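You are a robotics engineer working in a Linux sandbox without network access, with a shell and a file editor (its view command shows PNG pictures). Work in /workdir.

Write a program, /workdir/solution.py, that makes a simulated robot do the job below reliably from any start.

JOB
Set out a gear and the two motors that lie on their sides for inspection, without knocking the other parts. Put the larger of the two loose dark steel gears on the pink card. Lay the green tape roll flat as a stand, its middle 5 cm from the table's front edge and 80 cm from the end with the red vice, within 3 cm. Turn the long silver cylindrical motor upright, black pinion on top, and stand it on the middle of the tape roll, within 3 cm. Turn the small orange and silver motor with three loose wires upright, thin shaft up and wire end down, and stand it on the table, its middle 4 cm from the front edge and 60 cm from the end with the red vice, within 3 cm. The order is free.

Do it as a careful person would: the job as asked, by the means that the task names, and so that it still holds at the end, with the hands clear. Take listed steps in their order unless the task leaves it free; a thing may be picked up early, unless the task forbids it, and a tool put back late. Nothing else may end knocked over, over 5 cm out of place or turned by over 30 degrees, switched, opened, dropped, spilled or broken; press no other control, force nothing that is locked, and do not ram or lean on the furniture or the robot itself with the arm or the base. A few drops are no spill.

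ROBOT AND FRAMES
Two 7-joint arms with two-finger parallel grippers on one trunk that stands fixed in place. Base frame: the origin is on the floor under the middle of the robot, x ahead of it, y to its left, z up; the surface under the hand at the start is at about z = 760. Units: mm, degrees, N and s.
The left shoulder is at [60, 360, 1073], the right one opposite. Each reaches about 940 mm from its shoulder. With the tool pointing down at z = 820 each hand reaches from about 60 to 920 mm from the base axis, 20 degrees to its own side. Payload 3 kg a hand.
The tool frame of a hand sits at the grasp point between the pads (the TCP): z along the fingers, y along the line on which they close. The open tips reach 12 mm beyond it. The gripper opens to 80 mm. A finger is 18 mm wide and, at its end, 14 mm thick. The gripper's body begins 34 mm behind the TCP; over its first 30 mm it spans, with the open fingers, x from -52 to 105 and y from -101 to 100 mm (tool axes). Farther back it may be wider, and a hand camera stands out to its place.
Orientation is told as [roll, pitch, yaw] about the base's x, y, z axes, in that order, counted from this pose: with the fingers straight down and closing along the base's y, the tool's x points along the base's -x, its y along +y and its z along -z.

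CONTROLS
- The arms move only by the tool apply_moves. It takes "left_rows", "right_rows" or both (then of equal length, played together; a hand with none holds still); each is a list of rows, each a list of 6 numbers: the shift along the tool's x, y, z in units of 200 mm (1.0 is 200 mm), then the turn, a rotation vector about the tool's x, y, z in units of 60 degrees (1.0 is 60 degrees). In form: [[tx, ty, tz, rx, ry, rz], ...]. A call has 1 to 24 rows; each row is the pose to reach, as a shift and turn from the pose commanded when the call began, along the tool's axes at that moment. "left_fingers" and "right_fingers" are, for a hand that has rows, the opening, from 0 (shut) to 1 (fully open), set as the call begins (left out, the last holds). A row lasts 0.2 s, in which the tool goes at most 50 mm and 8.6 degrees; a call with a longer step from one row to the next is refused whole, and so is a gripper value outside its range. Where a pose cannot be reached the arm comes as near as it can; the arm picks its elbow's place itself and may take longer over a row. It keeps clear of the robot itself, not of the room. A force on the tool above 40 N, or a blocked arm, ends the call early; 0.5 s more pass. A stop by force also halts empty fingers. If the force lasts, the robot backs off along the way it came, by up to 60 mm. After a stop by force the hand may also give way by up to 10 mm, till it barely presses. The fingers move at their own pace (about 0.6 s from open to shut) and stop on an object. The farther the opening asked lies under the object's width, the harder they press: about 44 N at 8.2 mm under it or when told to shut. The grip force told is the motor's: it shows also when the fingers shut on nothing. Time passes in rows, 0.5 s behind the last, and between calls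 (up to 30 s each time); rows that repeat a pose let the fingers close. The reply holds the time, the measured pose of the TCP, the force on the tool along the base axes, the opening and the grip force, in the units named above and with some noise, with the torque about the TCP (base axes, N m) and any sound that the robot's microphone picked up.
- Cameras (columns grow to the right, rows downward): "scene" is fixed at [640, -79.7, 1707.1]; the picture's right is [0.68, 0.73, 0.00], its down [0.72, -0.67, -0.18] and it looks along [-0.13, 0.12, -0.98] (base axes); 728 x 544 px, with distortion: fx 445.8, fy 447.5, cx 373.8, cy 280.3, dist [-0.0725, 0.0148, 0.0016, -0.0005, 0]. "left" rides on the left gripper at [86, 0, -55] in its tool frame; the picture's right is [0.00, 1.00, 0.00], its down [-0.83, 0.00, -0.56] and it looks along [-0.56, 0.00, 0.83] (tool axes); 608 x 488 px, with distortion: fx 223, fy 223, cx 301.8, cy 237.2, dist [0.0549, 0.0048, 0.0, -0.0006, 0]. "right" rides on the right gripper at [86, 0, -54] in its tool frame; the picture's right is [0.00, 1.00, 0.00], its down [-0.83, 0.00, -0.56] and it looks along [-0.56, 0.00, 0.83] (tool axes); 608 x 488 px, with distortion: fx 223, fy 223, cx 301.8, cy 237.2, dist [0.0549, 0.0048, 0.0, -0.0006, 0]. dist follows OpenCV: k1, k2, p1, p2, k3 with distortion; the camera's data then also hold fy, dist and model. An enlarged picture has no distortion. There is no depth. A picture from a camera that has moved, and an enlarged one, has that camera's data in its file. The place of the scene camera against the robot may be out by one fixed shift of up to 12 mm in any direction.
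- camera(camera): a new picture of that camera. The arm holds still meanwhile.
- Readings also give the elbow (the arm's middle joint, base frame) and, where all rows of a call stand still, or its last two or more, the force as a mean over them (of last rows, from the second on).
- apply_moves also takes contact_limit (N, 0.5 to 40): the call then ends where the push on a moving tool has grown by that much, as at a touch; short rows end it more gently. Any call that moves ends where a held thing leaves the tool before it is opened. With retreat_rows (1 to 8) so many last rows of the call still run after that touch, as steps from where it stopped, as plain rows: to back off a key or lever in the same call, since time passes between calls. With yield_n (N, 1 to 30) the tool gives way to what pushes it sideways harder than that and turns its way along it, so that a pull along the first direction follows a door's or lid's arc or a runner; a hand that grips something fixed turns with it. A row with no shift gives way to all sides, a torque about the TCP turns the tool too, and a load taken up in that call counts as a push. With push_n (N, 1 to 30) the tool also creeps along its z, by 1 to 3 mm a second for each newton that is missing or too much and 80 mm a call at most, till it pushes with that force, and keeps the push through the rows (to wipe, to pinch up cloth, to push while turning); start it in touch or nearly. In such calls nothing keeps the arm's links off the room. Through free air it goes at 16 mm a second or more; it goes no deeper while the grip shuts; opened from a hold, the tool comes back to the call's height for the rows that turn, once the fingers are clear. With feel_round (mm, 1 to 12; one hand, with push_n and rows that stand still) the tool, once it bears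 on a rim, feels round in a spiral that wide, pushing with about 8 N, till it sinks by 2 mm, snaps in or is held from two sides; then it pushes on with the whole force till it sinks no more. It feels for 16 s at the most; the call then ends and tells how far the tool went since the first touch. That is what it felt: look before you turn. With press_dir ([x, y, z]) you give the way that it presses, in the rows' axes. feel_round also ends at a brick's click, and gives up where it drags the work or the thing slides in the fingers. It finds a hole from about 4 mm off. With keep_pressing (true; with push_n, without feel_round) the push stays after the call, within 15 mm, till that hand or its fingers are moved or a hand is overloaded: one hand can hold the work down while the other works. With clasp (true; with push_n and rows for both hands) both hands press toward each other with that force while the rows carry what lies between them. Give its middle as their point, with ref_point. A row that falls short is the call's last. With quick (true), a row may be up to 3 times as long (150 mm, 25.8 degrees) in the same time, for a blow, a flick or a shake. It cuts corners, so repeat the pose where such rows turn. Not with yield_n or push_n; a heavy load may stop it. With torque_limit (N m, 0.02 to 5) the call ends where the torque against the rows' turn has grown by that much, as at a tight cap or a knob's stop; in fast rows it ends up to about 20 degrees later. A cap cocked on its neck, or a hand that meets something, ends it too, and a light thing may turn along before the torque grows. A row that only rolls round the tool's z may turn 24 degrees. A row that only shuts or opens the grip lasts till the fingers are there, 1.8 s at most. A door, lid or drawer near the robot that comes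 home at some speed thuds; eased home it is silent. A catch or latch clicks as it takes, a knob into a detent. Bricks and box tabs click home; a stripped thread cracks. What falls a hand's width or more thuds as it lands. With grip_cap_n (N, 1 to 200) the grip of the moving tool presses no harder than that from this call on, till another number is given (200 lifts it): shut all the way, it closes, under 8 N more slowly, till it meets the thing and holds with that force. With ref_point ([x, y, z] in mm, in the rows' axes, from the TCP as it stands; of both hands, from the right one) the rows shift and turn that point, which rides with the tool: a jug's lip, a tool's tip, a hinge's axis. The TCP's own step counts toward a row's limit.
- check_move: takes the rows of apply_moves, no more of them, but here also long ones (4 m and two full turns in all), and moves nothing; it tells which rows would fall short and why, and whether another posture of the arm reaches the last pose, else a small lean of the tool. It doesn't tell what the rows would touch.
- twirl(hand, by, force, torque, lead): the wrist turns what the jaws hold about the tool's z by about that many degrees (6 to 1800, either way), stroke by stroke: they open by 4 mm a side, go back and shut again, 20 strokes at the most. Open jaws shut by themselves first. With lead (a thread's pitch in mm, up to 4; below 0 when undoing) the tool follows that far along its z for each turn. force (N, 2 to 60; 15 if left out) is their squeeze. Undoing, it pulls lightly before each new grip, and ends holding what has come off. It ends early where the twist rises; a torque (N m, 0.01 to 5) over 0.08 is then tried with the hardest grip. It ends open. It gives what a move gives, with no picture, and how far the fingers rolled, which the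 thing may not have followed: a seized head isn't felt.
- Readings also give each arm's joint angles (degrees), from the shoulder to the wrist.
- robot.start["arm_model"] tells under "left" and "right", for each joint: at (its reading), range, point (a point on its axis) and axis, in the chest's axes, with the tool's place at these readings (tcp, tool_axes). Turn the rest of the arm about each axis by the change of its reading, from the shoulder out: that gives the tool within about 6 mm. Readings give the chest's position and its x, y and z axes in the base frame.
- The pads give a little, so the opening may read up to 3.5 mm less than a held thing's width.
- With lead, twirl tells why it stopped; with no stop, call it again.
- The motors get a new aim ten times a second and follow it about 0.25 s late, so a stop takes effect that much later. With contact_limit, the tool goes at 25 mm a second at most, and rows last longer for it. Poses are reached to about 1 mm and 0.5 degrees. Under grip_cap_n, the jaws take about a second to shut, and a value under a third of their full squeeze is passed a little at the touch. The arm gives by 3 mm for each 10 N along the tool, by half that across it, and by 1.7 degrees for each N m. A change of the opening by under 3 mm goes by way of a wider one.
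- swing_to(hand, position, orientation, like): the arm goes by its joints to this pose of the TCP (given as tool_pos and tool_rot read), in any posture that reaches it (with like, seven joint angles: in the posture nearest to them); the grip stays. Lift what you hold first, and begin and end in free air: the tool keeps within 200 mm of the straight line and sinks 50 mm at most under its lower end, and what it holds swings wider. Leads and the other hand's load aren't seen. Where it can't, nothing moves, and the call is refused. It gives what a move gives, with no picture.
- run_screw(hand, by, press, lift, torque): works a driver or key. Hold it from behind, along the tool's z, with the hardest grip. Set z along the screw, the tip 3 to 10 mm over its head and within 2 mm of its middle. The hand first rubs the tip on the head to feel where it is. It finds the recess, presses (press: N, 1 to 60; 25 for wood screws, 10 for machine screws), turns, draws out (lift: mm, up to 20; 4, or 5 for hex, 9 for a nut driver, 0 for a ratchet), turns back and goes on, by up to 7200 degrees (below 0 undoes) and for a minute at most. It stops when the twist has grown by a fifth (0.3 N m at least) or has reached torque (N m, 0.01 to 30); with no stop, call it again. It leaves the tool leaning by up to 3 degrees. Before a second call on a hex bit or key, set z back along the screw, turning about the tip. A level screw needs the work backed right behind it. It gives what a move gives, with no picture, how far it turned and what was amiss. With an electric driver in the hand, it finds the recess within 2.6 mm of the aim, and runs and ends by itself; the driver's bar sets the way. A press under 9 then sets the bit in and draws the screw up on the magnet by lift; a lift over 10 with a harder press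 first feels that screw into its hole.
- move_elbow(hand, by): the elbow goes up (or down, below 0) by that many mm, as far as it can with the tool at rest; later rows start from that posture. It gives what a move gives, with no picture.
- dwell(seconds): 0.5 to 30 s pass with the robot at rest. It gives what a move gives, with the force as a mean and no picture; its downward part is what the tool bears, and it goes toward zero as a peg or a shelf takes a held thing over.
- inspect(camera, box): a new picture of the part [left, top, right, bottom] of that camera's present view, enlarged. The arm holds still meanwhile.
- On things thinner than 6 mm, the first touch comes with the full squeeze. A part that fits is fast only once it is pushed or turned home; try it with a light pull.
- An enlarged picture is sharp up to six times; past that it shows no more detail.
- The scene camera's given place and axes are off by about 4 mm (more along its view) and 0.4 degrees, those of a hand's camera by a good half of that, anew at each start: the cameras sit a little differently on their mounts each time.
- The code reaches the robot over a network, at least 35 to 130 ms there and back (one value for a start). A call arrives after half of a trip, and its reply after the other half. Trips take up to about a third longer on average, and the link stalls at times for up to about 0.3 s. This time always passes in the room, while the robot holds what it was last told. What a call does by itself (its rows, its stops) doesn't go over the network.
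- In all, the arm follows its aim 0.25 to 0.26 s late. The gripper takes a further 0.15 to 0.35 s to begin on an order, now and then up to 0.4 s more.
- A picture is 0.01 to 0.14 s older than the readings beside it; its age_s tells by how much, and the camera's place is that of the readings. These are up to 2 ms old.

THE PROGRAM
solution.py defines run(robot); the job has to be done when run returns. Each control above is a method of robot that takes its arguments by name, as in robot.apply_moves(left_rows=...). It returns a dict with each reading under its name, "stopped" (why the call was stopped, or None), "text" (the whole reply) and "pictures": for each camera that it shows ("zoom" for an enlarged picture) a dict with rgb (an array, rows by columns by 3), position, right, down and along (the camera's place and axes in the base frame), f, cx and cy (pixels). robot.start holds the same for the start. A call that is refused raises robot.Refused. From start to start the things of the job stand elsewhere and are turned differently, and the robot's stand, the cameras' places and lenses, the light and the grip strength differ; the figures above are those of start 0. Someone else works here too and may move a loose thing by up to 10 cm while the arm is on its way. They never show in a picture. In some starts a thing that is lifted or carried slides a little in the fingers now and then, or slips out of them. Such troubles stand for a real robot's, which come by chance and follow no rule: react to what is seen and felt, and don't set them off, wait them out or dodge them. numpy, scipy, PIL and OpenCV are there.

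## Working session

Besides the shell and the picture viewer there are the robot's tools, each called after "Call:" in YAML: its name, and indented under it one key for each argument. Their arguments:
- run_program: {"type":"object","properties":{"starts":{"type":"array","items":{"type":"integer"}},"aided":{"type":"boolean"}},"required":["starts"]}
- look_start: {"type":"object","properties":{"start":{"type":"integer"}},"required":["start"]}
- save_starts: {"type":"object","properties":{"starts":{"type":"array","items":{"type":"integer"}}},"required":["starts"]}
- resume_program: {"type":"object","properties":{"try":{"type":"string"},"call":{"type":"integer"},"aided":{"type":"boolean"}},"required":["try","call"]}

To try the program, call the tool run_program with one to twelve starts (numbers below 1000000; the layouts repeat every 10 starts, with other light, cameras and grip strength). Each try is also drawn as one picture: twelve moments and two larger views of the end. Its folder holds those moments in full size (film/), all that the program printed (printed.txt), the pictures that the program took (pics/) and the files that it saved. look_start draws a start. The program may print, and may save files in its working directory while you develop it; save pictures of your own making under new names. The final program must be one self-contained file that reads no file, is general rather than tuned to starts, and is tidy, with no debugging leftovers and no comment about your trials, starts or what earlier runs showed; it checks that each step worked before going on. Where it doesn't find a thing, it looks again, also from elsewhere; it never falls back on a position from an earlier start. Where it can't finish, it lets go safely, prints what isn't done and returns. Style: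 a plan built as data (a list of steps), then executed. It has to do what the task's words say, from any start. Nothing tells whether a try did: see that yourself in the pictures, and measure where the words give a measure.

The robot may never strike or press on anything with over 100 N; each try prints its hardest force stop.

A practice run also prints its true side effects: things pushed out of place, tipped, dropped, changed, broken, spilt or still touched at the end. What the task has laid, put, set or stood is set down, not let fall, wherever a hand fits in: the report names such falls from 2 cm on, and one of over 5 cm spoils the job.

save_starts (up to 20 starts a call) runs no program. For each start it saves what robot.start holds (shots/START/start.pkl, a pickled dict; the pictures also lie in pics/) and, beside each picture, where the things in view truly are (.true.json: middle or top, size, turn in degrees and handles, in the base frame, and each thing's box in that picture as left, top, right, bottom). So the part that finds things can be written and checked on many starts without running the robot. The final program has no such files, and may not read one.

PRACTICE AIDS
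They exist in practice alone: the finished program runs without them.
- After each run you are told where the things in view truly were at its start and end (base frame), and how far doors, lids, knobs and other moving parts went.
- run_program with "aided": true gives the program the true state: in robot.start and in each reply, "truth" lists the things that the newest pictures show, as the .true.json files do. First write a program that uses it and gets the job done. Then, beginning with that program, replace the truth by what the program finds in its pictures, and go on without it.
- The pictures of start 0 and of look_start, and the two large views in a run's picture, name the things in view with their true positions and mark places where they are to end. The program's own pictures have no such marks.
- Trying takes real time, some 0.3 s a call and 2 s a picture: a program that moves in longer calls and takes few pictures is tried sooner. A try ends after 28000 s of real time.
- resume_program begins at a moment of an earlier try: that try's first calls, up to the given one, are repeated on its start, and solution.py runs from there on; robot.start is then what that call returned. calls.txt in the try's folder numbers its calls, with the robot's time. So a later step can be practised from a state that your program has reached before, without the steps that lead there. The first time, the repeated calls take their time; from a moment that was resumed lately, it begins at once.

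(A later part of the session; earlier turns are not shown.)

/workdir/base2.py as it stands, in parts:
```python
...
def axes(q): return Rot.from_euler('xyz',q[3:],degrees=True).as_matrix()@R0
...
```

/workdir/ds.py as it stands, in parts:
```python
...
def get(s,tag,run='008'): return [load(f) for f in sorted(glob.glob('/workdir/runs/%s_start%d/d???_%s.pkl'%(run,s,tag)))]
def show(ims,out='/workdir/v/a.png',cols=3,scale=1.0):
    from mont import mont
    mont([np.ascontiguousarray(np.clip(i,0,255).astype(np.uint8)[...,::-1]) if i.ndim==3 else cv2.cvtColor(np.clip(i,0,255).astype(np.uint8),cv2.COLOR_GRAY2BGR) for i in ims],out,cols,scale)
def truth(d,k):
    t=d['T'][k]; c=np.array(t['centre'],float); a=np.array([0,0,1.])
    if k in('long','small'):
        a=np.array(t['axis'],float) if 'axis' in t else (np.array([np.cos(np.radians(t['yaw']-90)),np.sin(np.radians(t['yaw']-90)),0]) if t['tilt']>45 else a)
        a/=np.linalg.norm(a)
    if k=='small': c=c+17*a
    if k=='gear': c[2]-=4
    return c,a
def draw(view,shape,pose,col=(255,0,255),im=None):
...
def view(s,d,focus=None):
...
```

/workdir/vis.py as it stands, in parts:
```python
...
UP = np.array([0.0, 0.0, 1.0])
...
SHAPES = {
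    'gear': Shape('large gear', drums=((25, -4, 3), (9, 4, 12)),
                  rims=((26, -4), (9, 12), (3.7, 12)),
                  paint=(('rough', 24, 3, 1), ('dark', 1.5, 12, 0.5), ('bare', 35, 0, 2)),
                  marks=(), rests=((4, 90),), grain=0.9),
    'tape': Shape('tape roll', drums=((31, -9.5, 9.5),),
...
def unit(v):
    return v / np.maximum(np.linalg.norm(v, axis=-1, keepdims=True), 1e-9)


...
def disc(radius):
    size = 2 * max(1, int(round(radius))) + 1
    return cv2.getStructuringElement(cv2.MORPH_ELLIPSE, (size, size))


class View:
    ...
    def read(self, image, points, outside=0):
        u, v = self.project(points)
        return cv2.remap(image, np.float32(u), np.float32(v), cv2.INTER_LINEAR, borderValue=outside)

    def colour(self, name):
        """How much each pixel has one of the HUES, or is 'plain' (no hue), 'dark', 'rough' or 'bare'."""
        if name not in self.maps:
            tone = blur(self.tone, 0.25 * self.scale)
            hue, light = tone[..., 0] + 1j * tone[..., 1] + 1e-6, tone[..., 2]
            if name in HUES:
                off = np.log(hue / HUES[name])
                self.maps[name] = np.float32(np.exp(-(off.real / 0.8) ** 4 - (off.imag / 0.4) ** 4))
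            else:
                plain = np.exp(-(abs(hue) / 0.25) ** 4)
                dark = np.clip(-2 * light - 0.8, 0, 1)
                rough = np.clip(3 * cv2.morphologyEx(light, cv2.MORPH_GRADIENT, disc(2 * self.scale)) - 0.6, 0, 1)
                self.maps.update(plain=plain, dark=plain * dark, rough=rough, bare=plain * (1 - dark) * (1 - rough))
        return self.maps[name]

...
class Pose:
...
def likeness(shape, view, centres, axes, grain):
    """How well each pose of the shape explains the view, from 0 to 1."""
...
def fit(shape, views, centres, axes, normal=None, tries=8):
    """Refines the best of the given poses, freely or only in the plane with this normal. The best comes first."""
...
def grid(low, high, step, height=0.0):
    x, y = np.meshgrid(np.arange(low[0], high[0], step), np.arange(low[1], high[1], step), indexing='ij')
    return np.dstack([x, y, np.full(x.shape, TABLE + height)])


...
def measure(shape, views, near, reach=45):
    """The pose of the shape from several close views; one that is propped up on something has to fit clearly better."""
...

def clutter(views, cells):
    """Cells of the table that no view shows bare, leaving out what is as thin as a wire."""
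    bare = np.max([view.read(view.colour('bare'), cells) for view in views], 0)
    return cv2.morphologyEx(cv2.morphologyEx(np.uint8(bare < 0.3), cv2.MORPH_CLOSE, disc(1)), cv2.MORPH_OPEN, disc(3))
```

View /workdir/v/a.png

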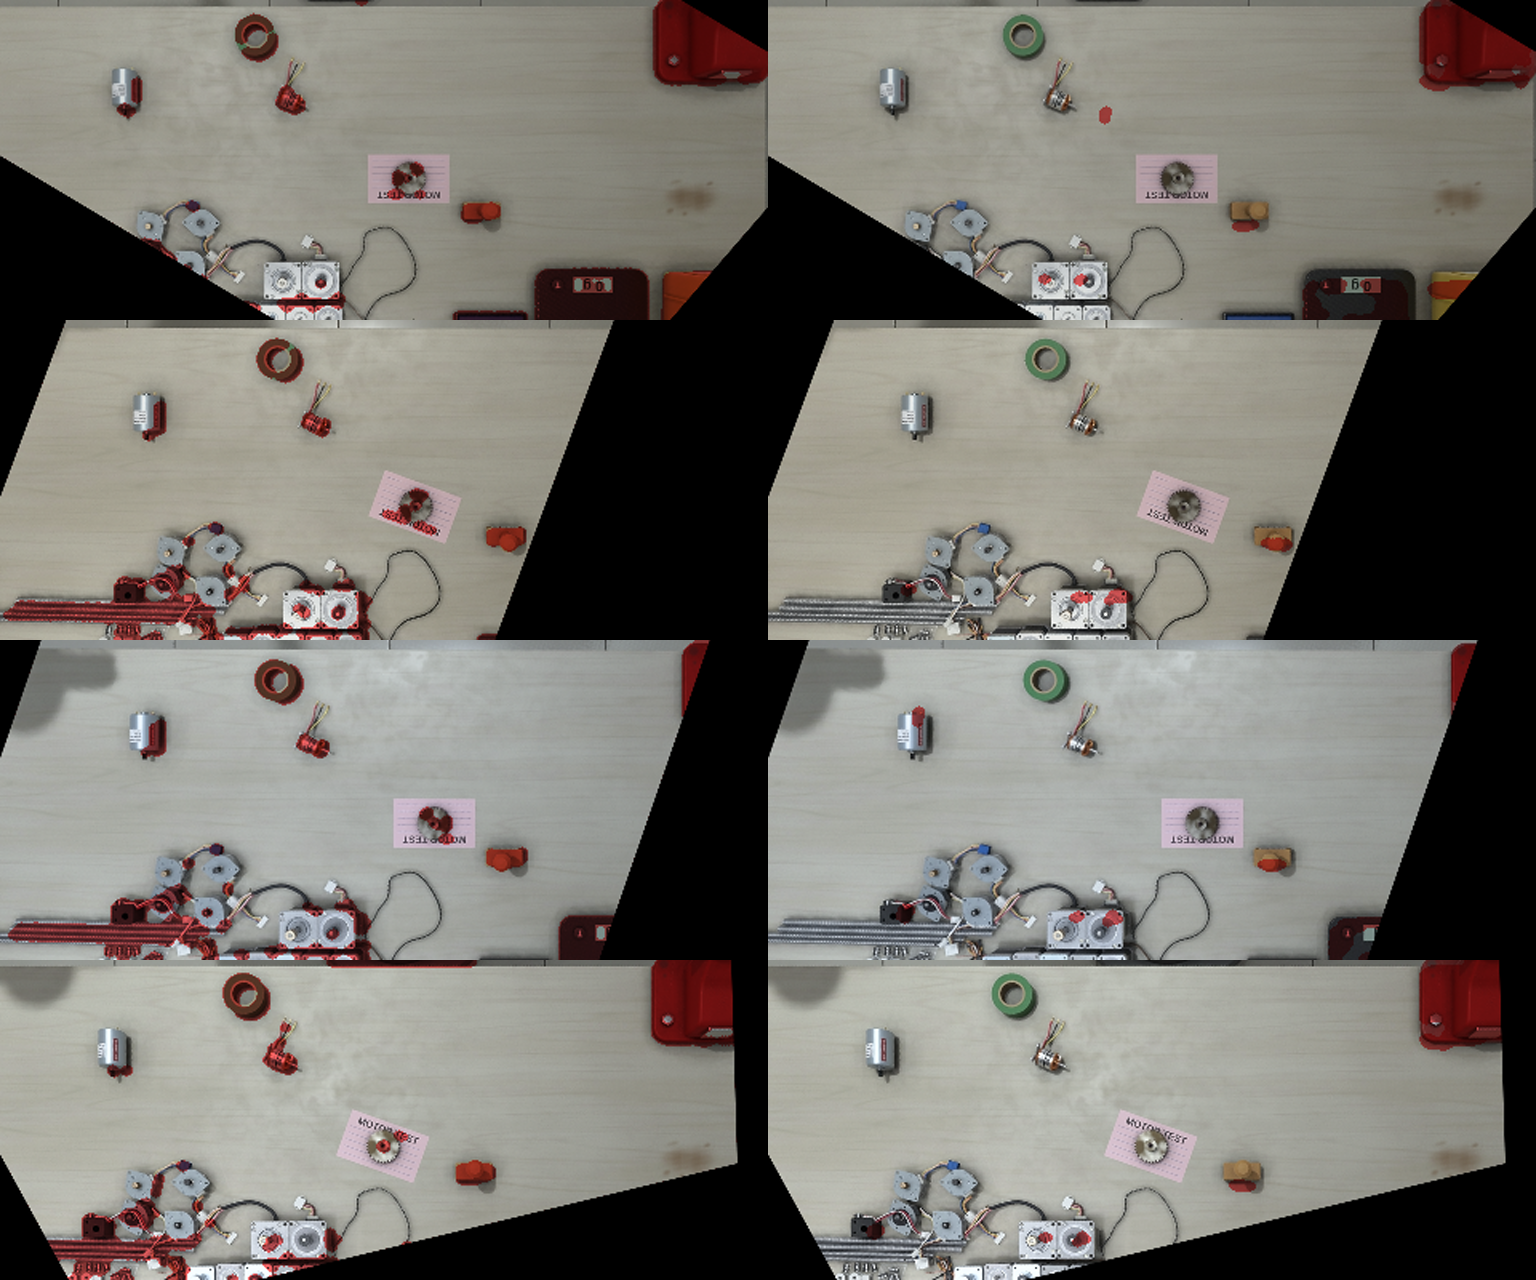

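```bash
cd /workdir; df -h . | tail -1; cat > t9.py <<'E'
from ds import *
from vis import *
from base2 import axes
np.set_printoptions(precision=2)
V=[(view(s,d),d['XY']) for s in range(20,30) for t in('first_scene','survey_left0','park_left','end0') for d in get(s,t)]
for z in range(120,300,20):
    n=r=0
    for v,(X,Y) in V:
        c=grid((X-120,Y-220),(X+140,Y+20),4,z); n=n+v.read(np.ones_like(v.tone[...,0]),c); r=r+v.read(np.float32(v.tone[...,0]>.3),c)
    f=(r/np.maximum(n,6)>.7); i,j=np.nonzero(f); print(z,f.sum(),(i.min()*4-120,i.max()*4-120,j.min()*4-220,j.max()*4-220) if f.any() else '',end='; ')
print()
def ang(a,b): return np.degrees(np.arccos(min(1,a@b)))
for k in SHAPES:
    o=[]
    for s in range(20,30):
        for d in get(s,'pre_'+k):
            c,a=truth(d,k); q=d['hands'][d['cam']][0]
            if np.linalg.norm(c-q[:3])>50: continue
            v=view(s,d,c); p=fit(SHAPES[k],[v],c[None],a[None],UP)[0]; w=[fit(SHAPES[k],[v],c[None]+e,a[None],UP)[0] for e in([20,0,0],[0,20,0],[-40,20,0])]
            o.append([np.linalg.norm(p.centre-c),ang(p.axis,a),p.score,max([x.score for x in w if np.linalg.norm(x.centre-c)>14]+[0])])
    print('pre',k,len(o),'mean',np.mean(o,0),'max',np.max(o,0),'min score',np.min(o,0)[2])
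for s in range(20,30):
    for k in('long','small'):
        for t in('grip','over'):
          for d in get(s,t+'_'+k):
            q=d['hands'][d['cam']][0]; c,a=truth(d,k); R=axes(q)
            if abs(q[4])<40 or np.linalg.norm(c-q[:3])>20: continue
            v=view(s,d,q[:3]); C=np.array([q[:3]+R@[x,0,z] for x in range(-21,22,3) for z in range(-21,22,3) for t in range(5)]); a0=unit(a-(a@R[:,1])*R[:,1]); A=unit(np.array([a0+t*np.cross(R[:,1],a0) for t in(-.4,-.2,0,.2,.4)]*225))
            p=fit(SHAPES[k],[v],C,A,R[:,1])[0]; print(s,t,k,(p.centre-c).round(1),'%.1f %.2f'%(ang(p.axis,a),p.score),end=' | ')
    for d in get(s,'over_long'):
        if d['hands']['right'][0][4]<-40:
            c,a=truth(d,'tape'); c[2]=769.5; p=fit(SHAPES['tape'],[view(s,d,c)],c[None]+[3,3,0],a[None],UP)[0]; p2=measure(SHAPES['tape'],[view(s,e,c) for e in get(s,'check_long_zoom?')],c); print('TAPE',(p.centre-c).round(1),'%.2f'%p.score,(p2.centre-c).round(1),'%.2f'%p2.score,end='')
    print()
E
python3 t9.py
```

```text
/dev/vda        252G  2.4G   79G   3% /
120 835 (np.int64(-68), np.int64(100), np.int64(-180), np.int64(-20)); 140 582 (np.int64(-72), np.int64(92), np.int64(-180), np.int64(-36)); 160 190 (np.int64(-76), np.int64(68), np.int64(-172), np.int64(-68)); 180 31 (np.int64(-76), np.int64(-4), np.int64(-156), np.int64(-84)); 200 11 (np.int64(-64), np.int64(-48), np.int64(-156), np.int64(-124)); 220 0 ; 240 0 ; 260 0 ; 280 0 ; 
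pre gear 15 mean [0.49 0.   0.59 0.27] max [0.89 0.   0.65 0.32] min score 0.4843846891212811
pre tape 11 mean [0.48 0.   0.78 0.12] max [1.08 0.   0.81 0.12] min score 0.7058480824437428
pre long 18 mean [1.62 0.35 0.6  0.29] max [3.46 1.52 0.75 0.42] min score 0.5497344152662683
pre small 18 mean [1.5  1.15 0.58 0.25] max [3.82 6.46 0.61 0.41] min score 0.525229553183039


22 grip long [-0.3 -0.3 -2.4] 4.6 0.51 | 22 over long [ 3.4 -1.1 -0.9] 4.2 0.51 | 22 grip small [-0.3 -0.7  0.4] 2.9 0.63 | 22 over small [-0.2  0.4 -1.6] 4.6 0.60 | TAPE [-1.3  1.3  0. ] 0.35 [-0.5  0.1  0. ] 0.52
23 grip small [ 0.6 -0.5 -0.2] 4.1 0.59 | 
24 grip long [-0.4  0.5 -3.9] 4.1 0.52 | 24 over long [ 0.5  0.4 -4.4] 14.9 0.52 | 24 grip small [ 0.  -0.4  0.2] 1.0 0.64 | 24 over small [ 0.4  0.3 -0.4] 1.2 0.61 | TAPE [-5.6  1.7  0. ] 0.37 [-1.2 -0.9  0. ] 0.55
25 grip long [ 0.2  0.1 -4.5] 3.6 0.46 | 25 over long [ 4.4 -0.7  3.9] 12.3 0.52 | 25 grip small [ 0.1  0.3 -1.5] 2.4 0.59 | 25 over small [ 0.3  0.1 -0. ] 2.4 0.59 | TAPE [ 5.5 -2.2  0. ] 0.18 [0.1 0.1 0. ] 0.55
26 grip long [-0.7  0.4  0.5] 2.9 0.55 | 26 over long [0.8 0.3 0.2] 1.6 0.51 | 26 grip small [ 0.7  1.6 -0.2] 0.7 0.60 | 26 over small [ 0.8  0.  -0.6] 1.3 0.65 | TAPE [-3.5  2.5  0. ] 0.22 [1.6 0.6 0. ] 0.55
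27 grip small [ 0.5  0.9 -1.3] 1.7 0.57 | 
28 grip long [ 0.1  0.3 -1. ] 4.6 0.49 | 28 grip long [-0.8  0.3 -1.5] 5.7 0.49 | 28 over long [ 0.7 -0.6 -0.2] 3.1 0.57 | 28 grip small [ 0.3 -0.6 -0.5] 4.5 0.59 | 28 over small [ 0.6  0.1 -1.1] 4.2 0.61 | TAPE [-0.4  0.5  0. ] 0.33 [-0.7 -0.2  0. ] 0.56
29 grip long [ 0.3 -0.4 -1. ] 2.2 0.47 | 29 over long [0.2 0.4 1.4] 2.1 0.60 | 29 grip small [ 1.1  1.3 -0.6] 1.5 0.64 | 29 over small [ 0.6 -0.  -0.2] 2.0 0.61 | TAPE [ 3.7 -0.9  0. ] 0.19 [0.7 1.2 0. ] 0.56
```

```bash
cd /workdir; cat > t10.py <<'E'
from ds import *
from vis import *
from base2 import axes
ims=[]
sh=SHAPES['long']
for s,t in((25,'grip'),(25,'over'),(24,'over'),(24,'side'),(25,'side'),(28,'side')):
    d=get(s,t+'_long')[-1]; q=d['hands']['right'][0]; c,a=truth(d,'long'); R=axes(q); v=view(s,d,q[:3])
    p=fit(sh,[v],c[None],a[None],R[:,1])[0]
    print(s,t,likeness(sh,v,c[None],a[None],.5).round(2).tolist(),p.centre-c,p.score)
    im=draw(v,sh,Pose(c,a)); im=draw(v,sh,p,(0,255,255),im); ims.append(im)
show(ims,cols=3,scale=1)
E
python3 t10.py
```

```text
25 grip [0.27] [ 0.7 -0.  -1.9] 0.4492831133891226
25 over [0.36] [ 3.5 -0.9  3.8] 0.5517101585695968
24 over [0.38] [ 4.7 -1.3 -0.7] 0.519809085288578
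24 side [0.23] [ 1.5 -0.4 -3.2] 0.5035063191878695
25 side [0.42] [-0.2  0.1  1.9] 0.5219874184072597
28 side [0.38] [ 1.9 -0.5  0. ] 0.5653764650450216
```

View /workdir/v/a.png

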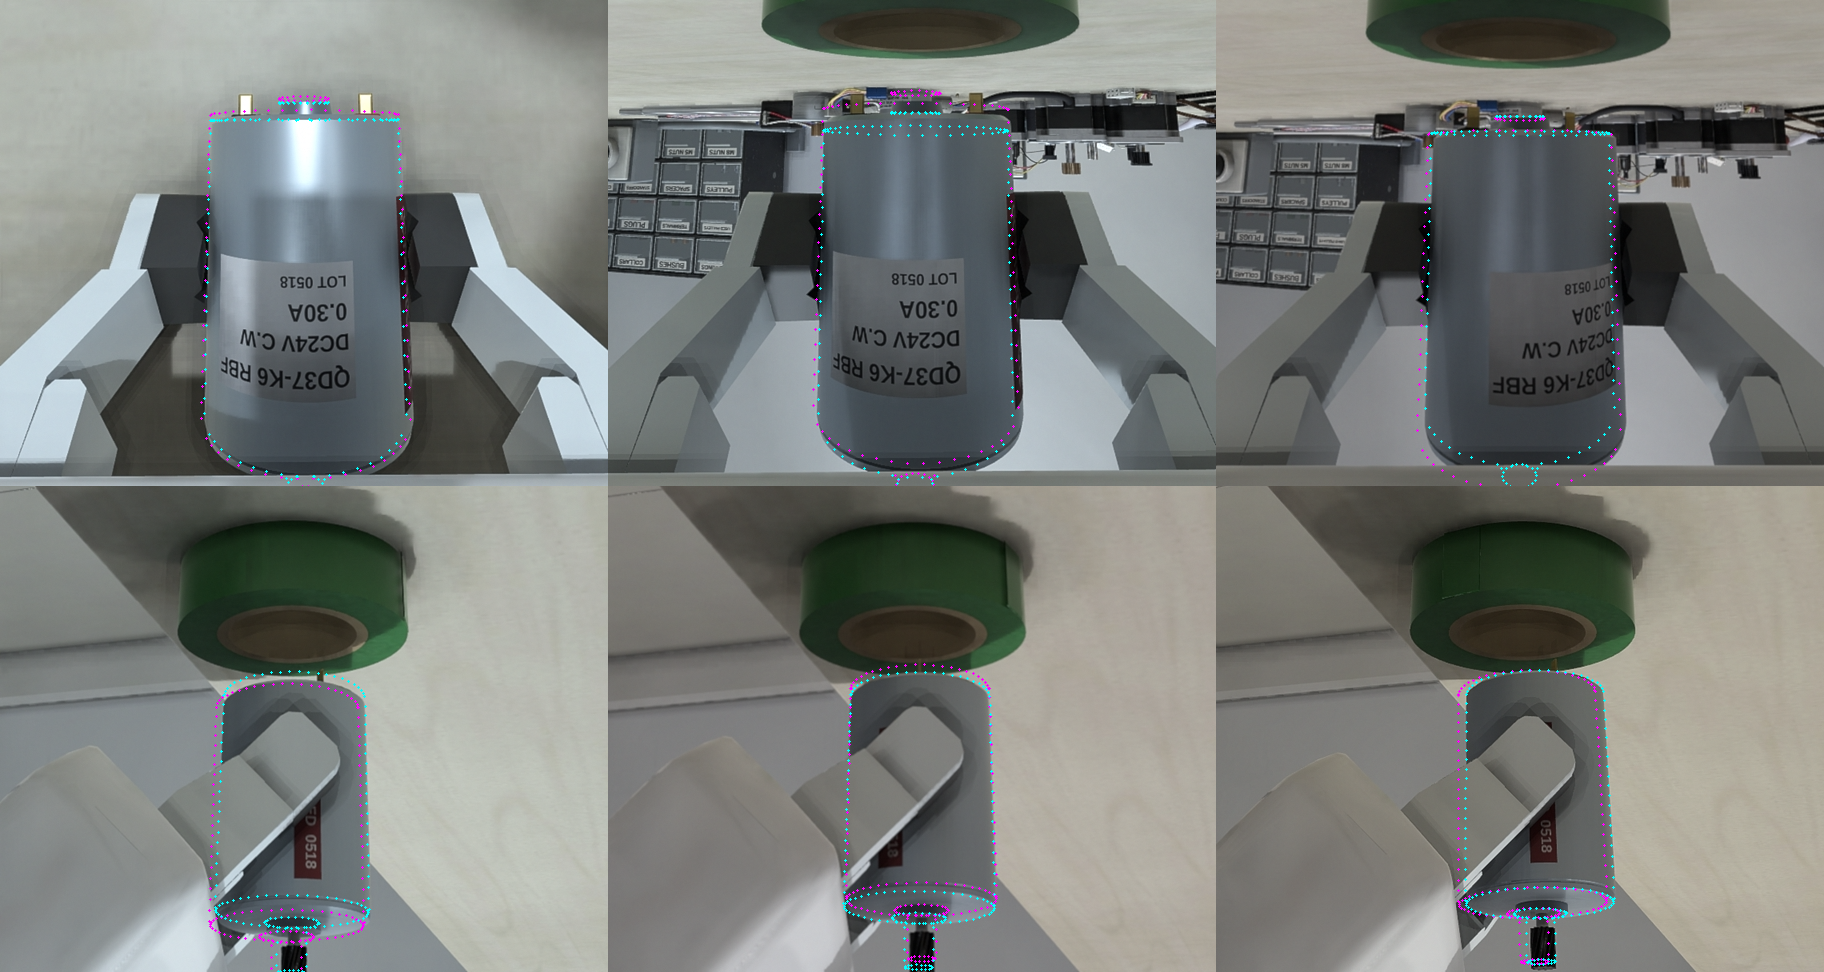

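```bash
cd /workdir; cat > solution.py <<'E'
def run(robot):
    for rows in ([[0,0,.5,0,0,0]],[[0,0,.5,0,0,0],[-2.5,0,.5,0,0,0],[0,0,.5,0,0,0]],[[0,0,0,0,0,1.4],[0,0,0,0,0,2.8]],[[1,0,1.3,0,0,0],[1,0,1.3,0,-.9,0]]):
        o=robot.check_move(right_rows=rows); print({k:v for k,v in o.items() if k!='pictures'})
    o=robot.swing_to(hand='right',position=[600,-480,1080],orientation=[0,25,0],like=robot.start['right_joint angles']); print(o['stopped'],o['right_tool_pos'],o['right_joint angles'],o['text'][-200:])
    c=robot.camera(camera='left'); print([k for k in c],[k for k in c['pictures']['left']],[k for k in robot.start['pictures']['left']])
E
```

```text
(no output)
```

Call:
run_program:
  starts: [2]
  aided: true

```text
start 2: the program ran to its end; ended at 2 s after 6 calls; force stops 0; side effects: none; picture: runs/009_start2/film.png
truly, at the start (base frame, mm): large spur gear middle [557.0, 165.0, 768.0], turned -47.0 degrees; index card middle [778.0, 70.0, 760.0], turned -85.0 degrees; insulating tape middle [666.0, -231.0, 769.0], turned -173.0 degrees; table front strip top [630.0, -200.0, 760.0], turned -90.0 degrees; brushed motor middle [824.0, -81.0, 779.0], turned 91.0 degrees; brushless motor middle [855.0, -18.0, 775.0], turned 177.0 degrees; rubber stamp middle [820.0, 230.0, 794.0], turned -90.0 degrees; vice jaw middle [500.0, 590.0, 830.0], slid to 0.0 (shut 0.0, open 80.0); parts scale tare button middle [934.0, 345.0, 779.0], slid to -0.0 (shut 0.0, open 2.0)
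truly, at the end (base frame, mm): large spur gear middle [557.0, 165.0, 768.0], turned -47.0 degrees; index card middle [778.0, 70.0, 760.0], turned -85.0 degrees; insulating tape middle [666.0, -231.0, 769.0], turned -173.0 degrees; table front strip top [630.0, -200.0, 760.0], turned -90.0 degrees; brushed motor middle [824.0, -81.0, 779.0], turned 91.0 degrees; brushless motor middle [855.0, -18.0, 775.0], turned 177.0 degrees; rubber stamp middle [820.0, 230.0, 794.0], turned -90.0 degrees; vice jaw middle [500.0, 590.0, 830.0], slid to 0.0 (shut 0.0, open 80.0); tester speed dial middle [845.0, -710.0, 821.0], turned to 0.0 degrees (shut 0.0, open 120.0); pinion middle [843.0, -279.0, 790.0], turned to -0.0 degrees (shut 0.0, open 360.0); brass-pinion round stepper motor middle [842.0, -278.0, 771.0], turned -146.0 degrees; parts scale tare button middle [934.0, 345.0, 779.0], slid to -0.0 (shut 0.0, open 2.0); motor lead middle [817.0, -244.0, 766.0]
truly, parts that move: vice jaw slides from 0 (shut) to 80 (open) mm: 0 at the start, 0 to 0 on the way, 0 at the end; parts scale tare button slides from 0 (shut) to 2 (open) mm: -0 at the start, -0 to -0 on the way, -0 at the end; tester power key slides from 0 (shut) to 2 (open) mm: -0 at the start, -0 to -0 on the way, -0 at the end; tester run key slides from 0 (shut) to 2 (open) mm: -0 at the start, -0 to -0 on the way, -0 at the end; tester speed dial turns from 0 (shut) to 120 (open) degrees: 0 at the start, 0 to 0 on the way, 0 at the end; pinion turns from 0 (shut) to 360 (open) degrees: -0 at the start, -0 to -0 on the way, -0 at the end; tester ohm key slides from 0 (shut) to 2 (open) mm: -0 at the start, -0 to -0 on the way, -0 at the end
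entre': [934.0, 345.0, 779.0], 'handles': [[934.0, 345.0, 781.0]], 'moves': 'slides', 'axis': [0.0, 0.0, -1.0], 'now': -0.0, 'shut_open': [0.0, 2.0]}]}
{'stopped': None, 'text': 'right hand would fall short: row 2 (row 2: joint 4 at its end (1 is at the shoulder); short by 2.0 mm and 52.0 degrees; no clear posture reaches the last pose from here; it does with the tool turned by [-9.0, 0.0, -12.0] degrees about the base axes)', 'right hand would fall short': 'row 2 (row 2: joint 4 at its end (1 is at the shoulder); short by 2.0 mm and 52.0 degrees; no clear posture reaches the last pose from here; it does with the tool turned by [-9.0, 0.0, -12.0] degrees about the base axes)', 'truth': [{'name': 'large spur gear', 'centre': [557.0, 165.0, 768.0], 'size': [52.0, 52.0, 16.0], 'yaw': -47.0, 'tilt': 0, 'foot_top_z': [760.0, 776.0]}, {'name': 'index card', 'centre': [778.0, 70.0, 760.0], 'size': [127.0, 76.0, 0.0], 'yaw': -85.0, 'tilt': 0, 'foot_top_z': [760.0, 760.0]}, {'name': 'insulating tape', 'centre': [666.0, -231.0, 769.0], 'size': [62.0, 62.0, 19.0], 'yaw': -173.0, 'tilt': 0, 'foot_top_z': [760.0, 779.0]}, {'name': 'table front strip', 'top': [630.0, -200.0, 760.0], 'size': [1200.0, 230.0], 'yaw': -90.0}, {'name': 'brushed motor', 'centre': [824.0, -81.0, 779.0], 'size': [37.0, 37.0, 61.0], 'yaw': 91.0, 'tilt': 90, 'foot_top_z': [760.0, 797.0]}, {'name': 'brushless motor', 'centre': [855.0, -18.0, 775.0], 'size': [30.0, 30.0, 8.0], 'yaw': 177.0, 'tilt': 92, 'foot_top_z': [760.0, 790.0]}, {'name': 'rubber stamp', 'centre': [820.0, 230.0, 794.0], 'size': [56.0, 26.0, 68.0], 'yaw': -90.0, 'tilt': 0, 'foot_top_z': [760.0, 828.0]}, {'name': 'vice jaw', 'centre': [500.0, 590.0, 830.0], 'moves': 'slides', 'axis': [-1.0, 0.0, 0.0], 'now': 0.0, 'shut_open': [0.0, 80.0]}, {'name':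 'parts scale tare button', 'centre': [934.0, 345.0, 779.0], 'handles': [[934.0, 345.0, 781.0]], 'moves': 'slides', 'axis': [0.0, 0.0, -1.0], 'now': -0.0, 'shut_open': [0.0, 2.0]}]}
None [599.5, -480.4, 1079.8] [-4.9, 16.6, -6.9, 92.8, -2.8, 95.2, -11.7] 
right_joint angles: [-4.9, 16.6, -6.9, 92.8, -2.8, 95.2, -11.7]
right_elbow: [229.0, -385.0, 1353.1]
chest position: [0.1, 0.1, 1073.0]
chest axes: [[1.0, 0.0, 0.0], [0.0, 1.0, 0.0], [0.0, 0.0, 1.0]]
['stopped', 'text', 'taken', 'truth', 'pictures'] ['position', 'right', 'down', 'along', 'f', 'cx', 'cy', 'fy', 'dist', 'model', 'age_s', 'rgb'] ['position', 'right', 'down', 'along', 'f', 'cx', 'cy', 'fy', 'dist', 'model', 'age_s', 'rgb']
```

```bash
cd /workdir; cut -c1-260 runs/009_start2/printed.txt | head -4; python3 - <<'E'
s=open('vis.py').read()
a=s.index("def clutter")
s=s[:a]+'''def clutter(views, cells):
    """Cells that no view shows as bare table or card, leaving out what is as thin as a wire."""
    bare = np.max([view.read(np.maximum(view.colour('wood') * view.colour('bare'), view.colour('pink')), cells)
                   for view in views], 0)
    return cv2.morphologyEx(np.uint8(bare < 0.3), cv2.MORPH_OPEN, disc(2))
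'''
s=s.replace("self.maps.update(plain=plain, dark=plain * dark, rough=rough, bare=plain * (1 - dark) * (1 - rough))","self.maps.update(plain=plain, wood=np.exp(-(abs(hue) / 0.06) ** 4), dark=plain * dark, rough=rough,\n                                 bare=plain * (1 - dark) * (1 - rough))")
open('vis.py','w').write(s)
E
cat > t7.py <<'E'
from ds import *
from vis import *
ims=[]
for s,t in((20,'staged'),(22,'first'),(23,'first'),(24,'staged'),(27,'first'),(28,'staged')):
    T=get(s,t+'_tile'); S=[view(s,d) for d in T]; X,Y=T[0]['XY']
    cells=grid((X-20,-500),(X+470,560),3,10); im=np.max([v.read(v.picture['rgb'],cells) for v in S],0); b=clutter(S,cells); im[b>0]=im[b>0]*[.5,.5,.5]+[120,0,0]; ims.append(im)
show(ims,cols=3,scale=1.5)
E
python3 t7.py
```

```text
{'stopped': None, 'text': 'every row is in reach', 'every row is in reach': '', 'truth': [{'name': 'large spur gear', 'centre': [557.0, 165.0, 768.0], 'size': [52.0, 52.0, 16.0], 'yaw': -47.0, 'tilt': 0, 'foot_top_z': [760.0, 776.0]}, {'name': 'index card', 'c
{'stopped': None, 'text': 'right hand would fall short: row 2, 3 (row 2: the arm is stretched; short by 143.0 mm and 0.0 degrees; another posture of the arm reaches the last pose)', 'right hand would fall short': 'row 2, 3 (row 2: the arm is stretched; short b
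{'stopped': None, 'text': 'right hand would fall short: row 2 (row 2: joint 2, 7 at its end (1 is at the shoulder); short by 1.0 mm and 5.0 degrees; another posture of the arm reaches the last pose)', 'right hand would fall short': 'row 2 (row 2: joint 2, 7 at
{'stopped': None, 'text': 'right hand would fall short: row 2 (row 2: joint 4 at its end (1 is at the shoulder); short by 2.0 mm and 52.0 degrees; no clear posture reaches the last pose from here; it does with the tool turned by [-9.0, 0.0, -12.0] degrees abou
```

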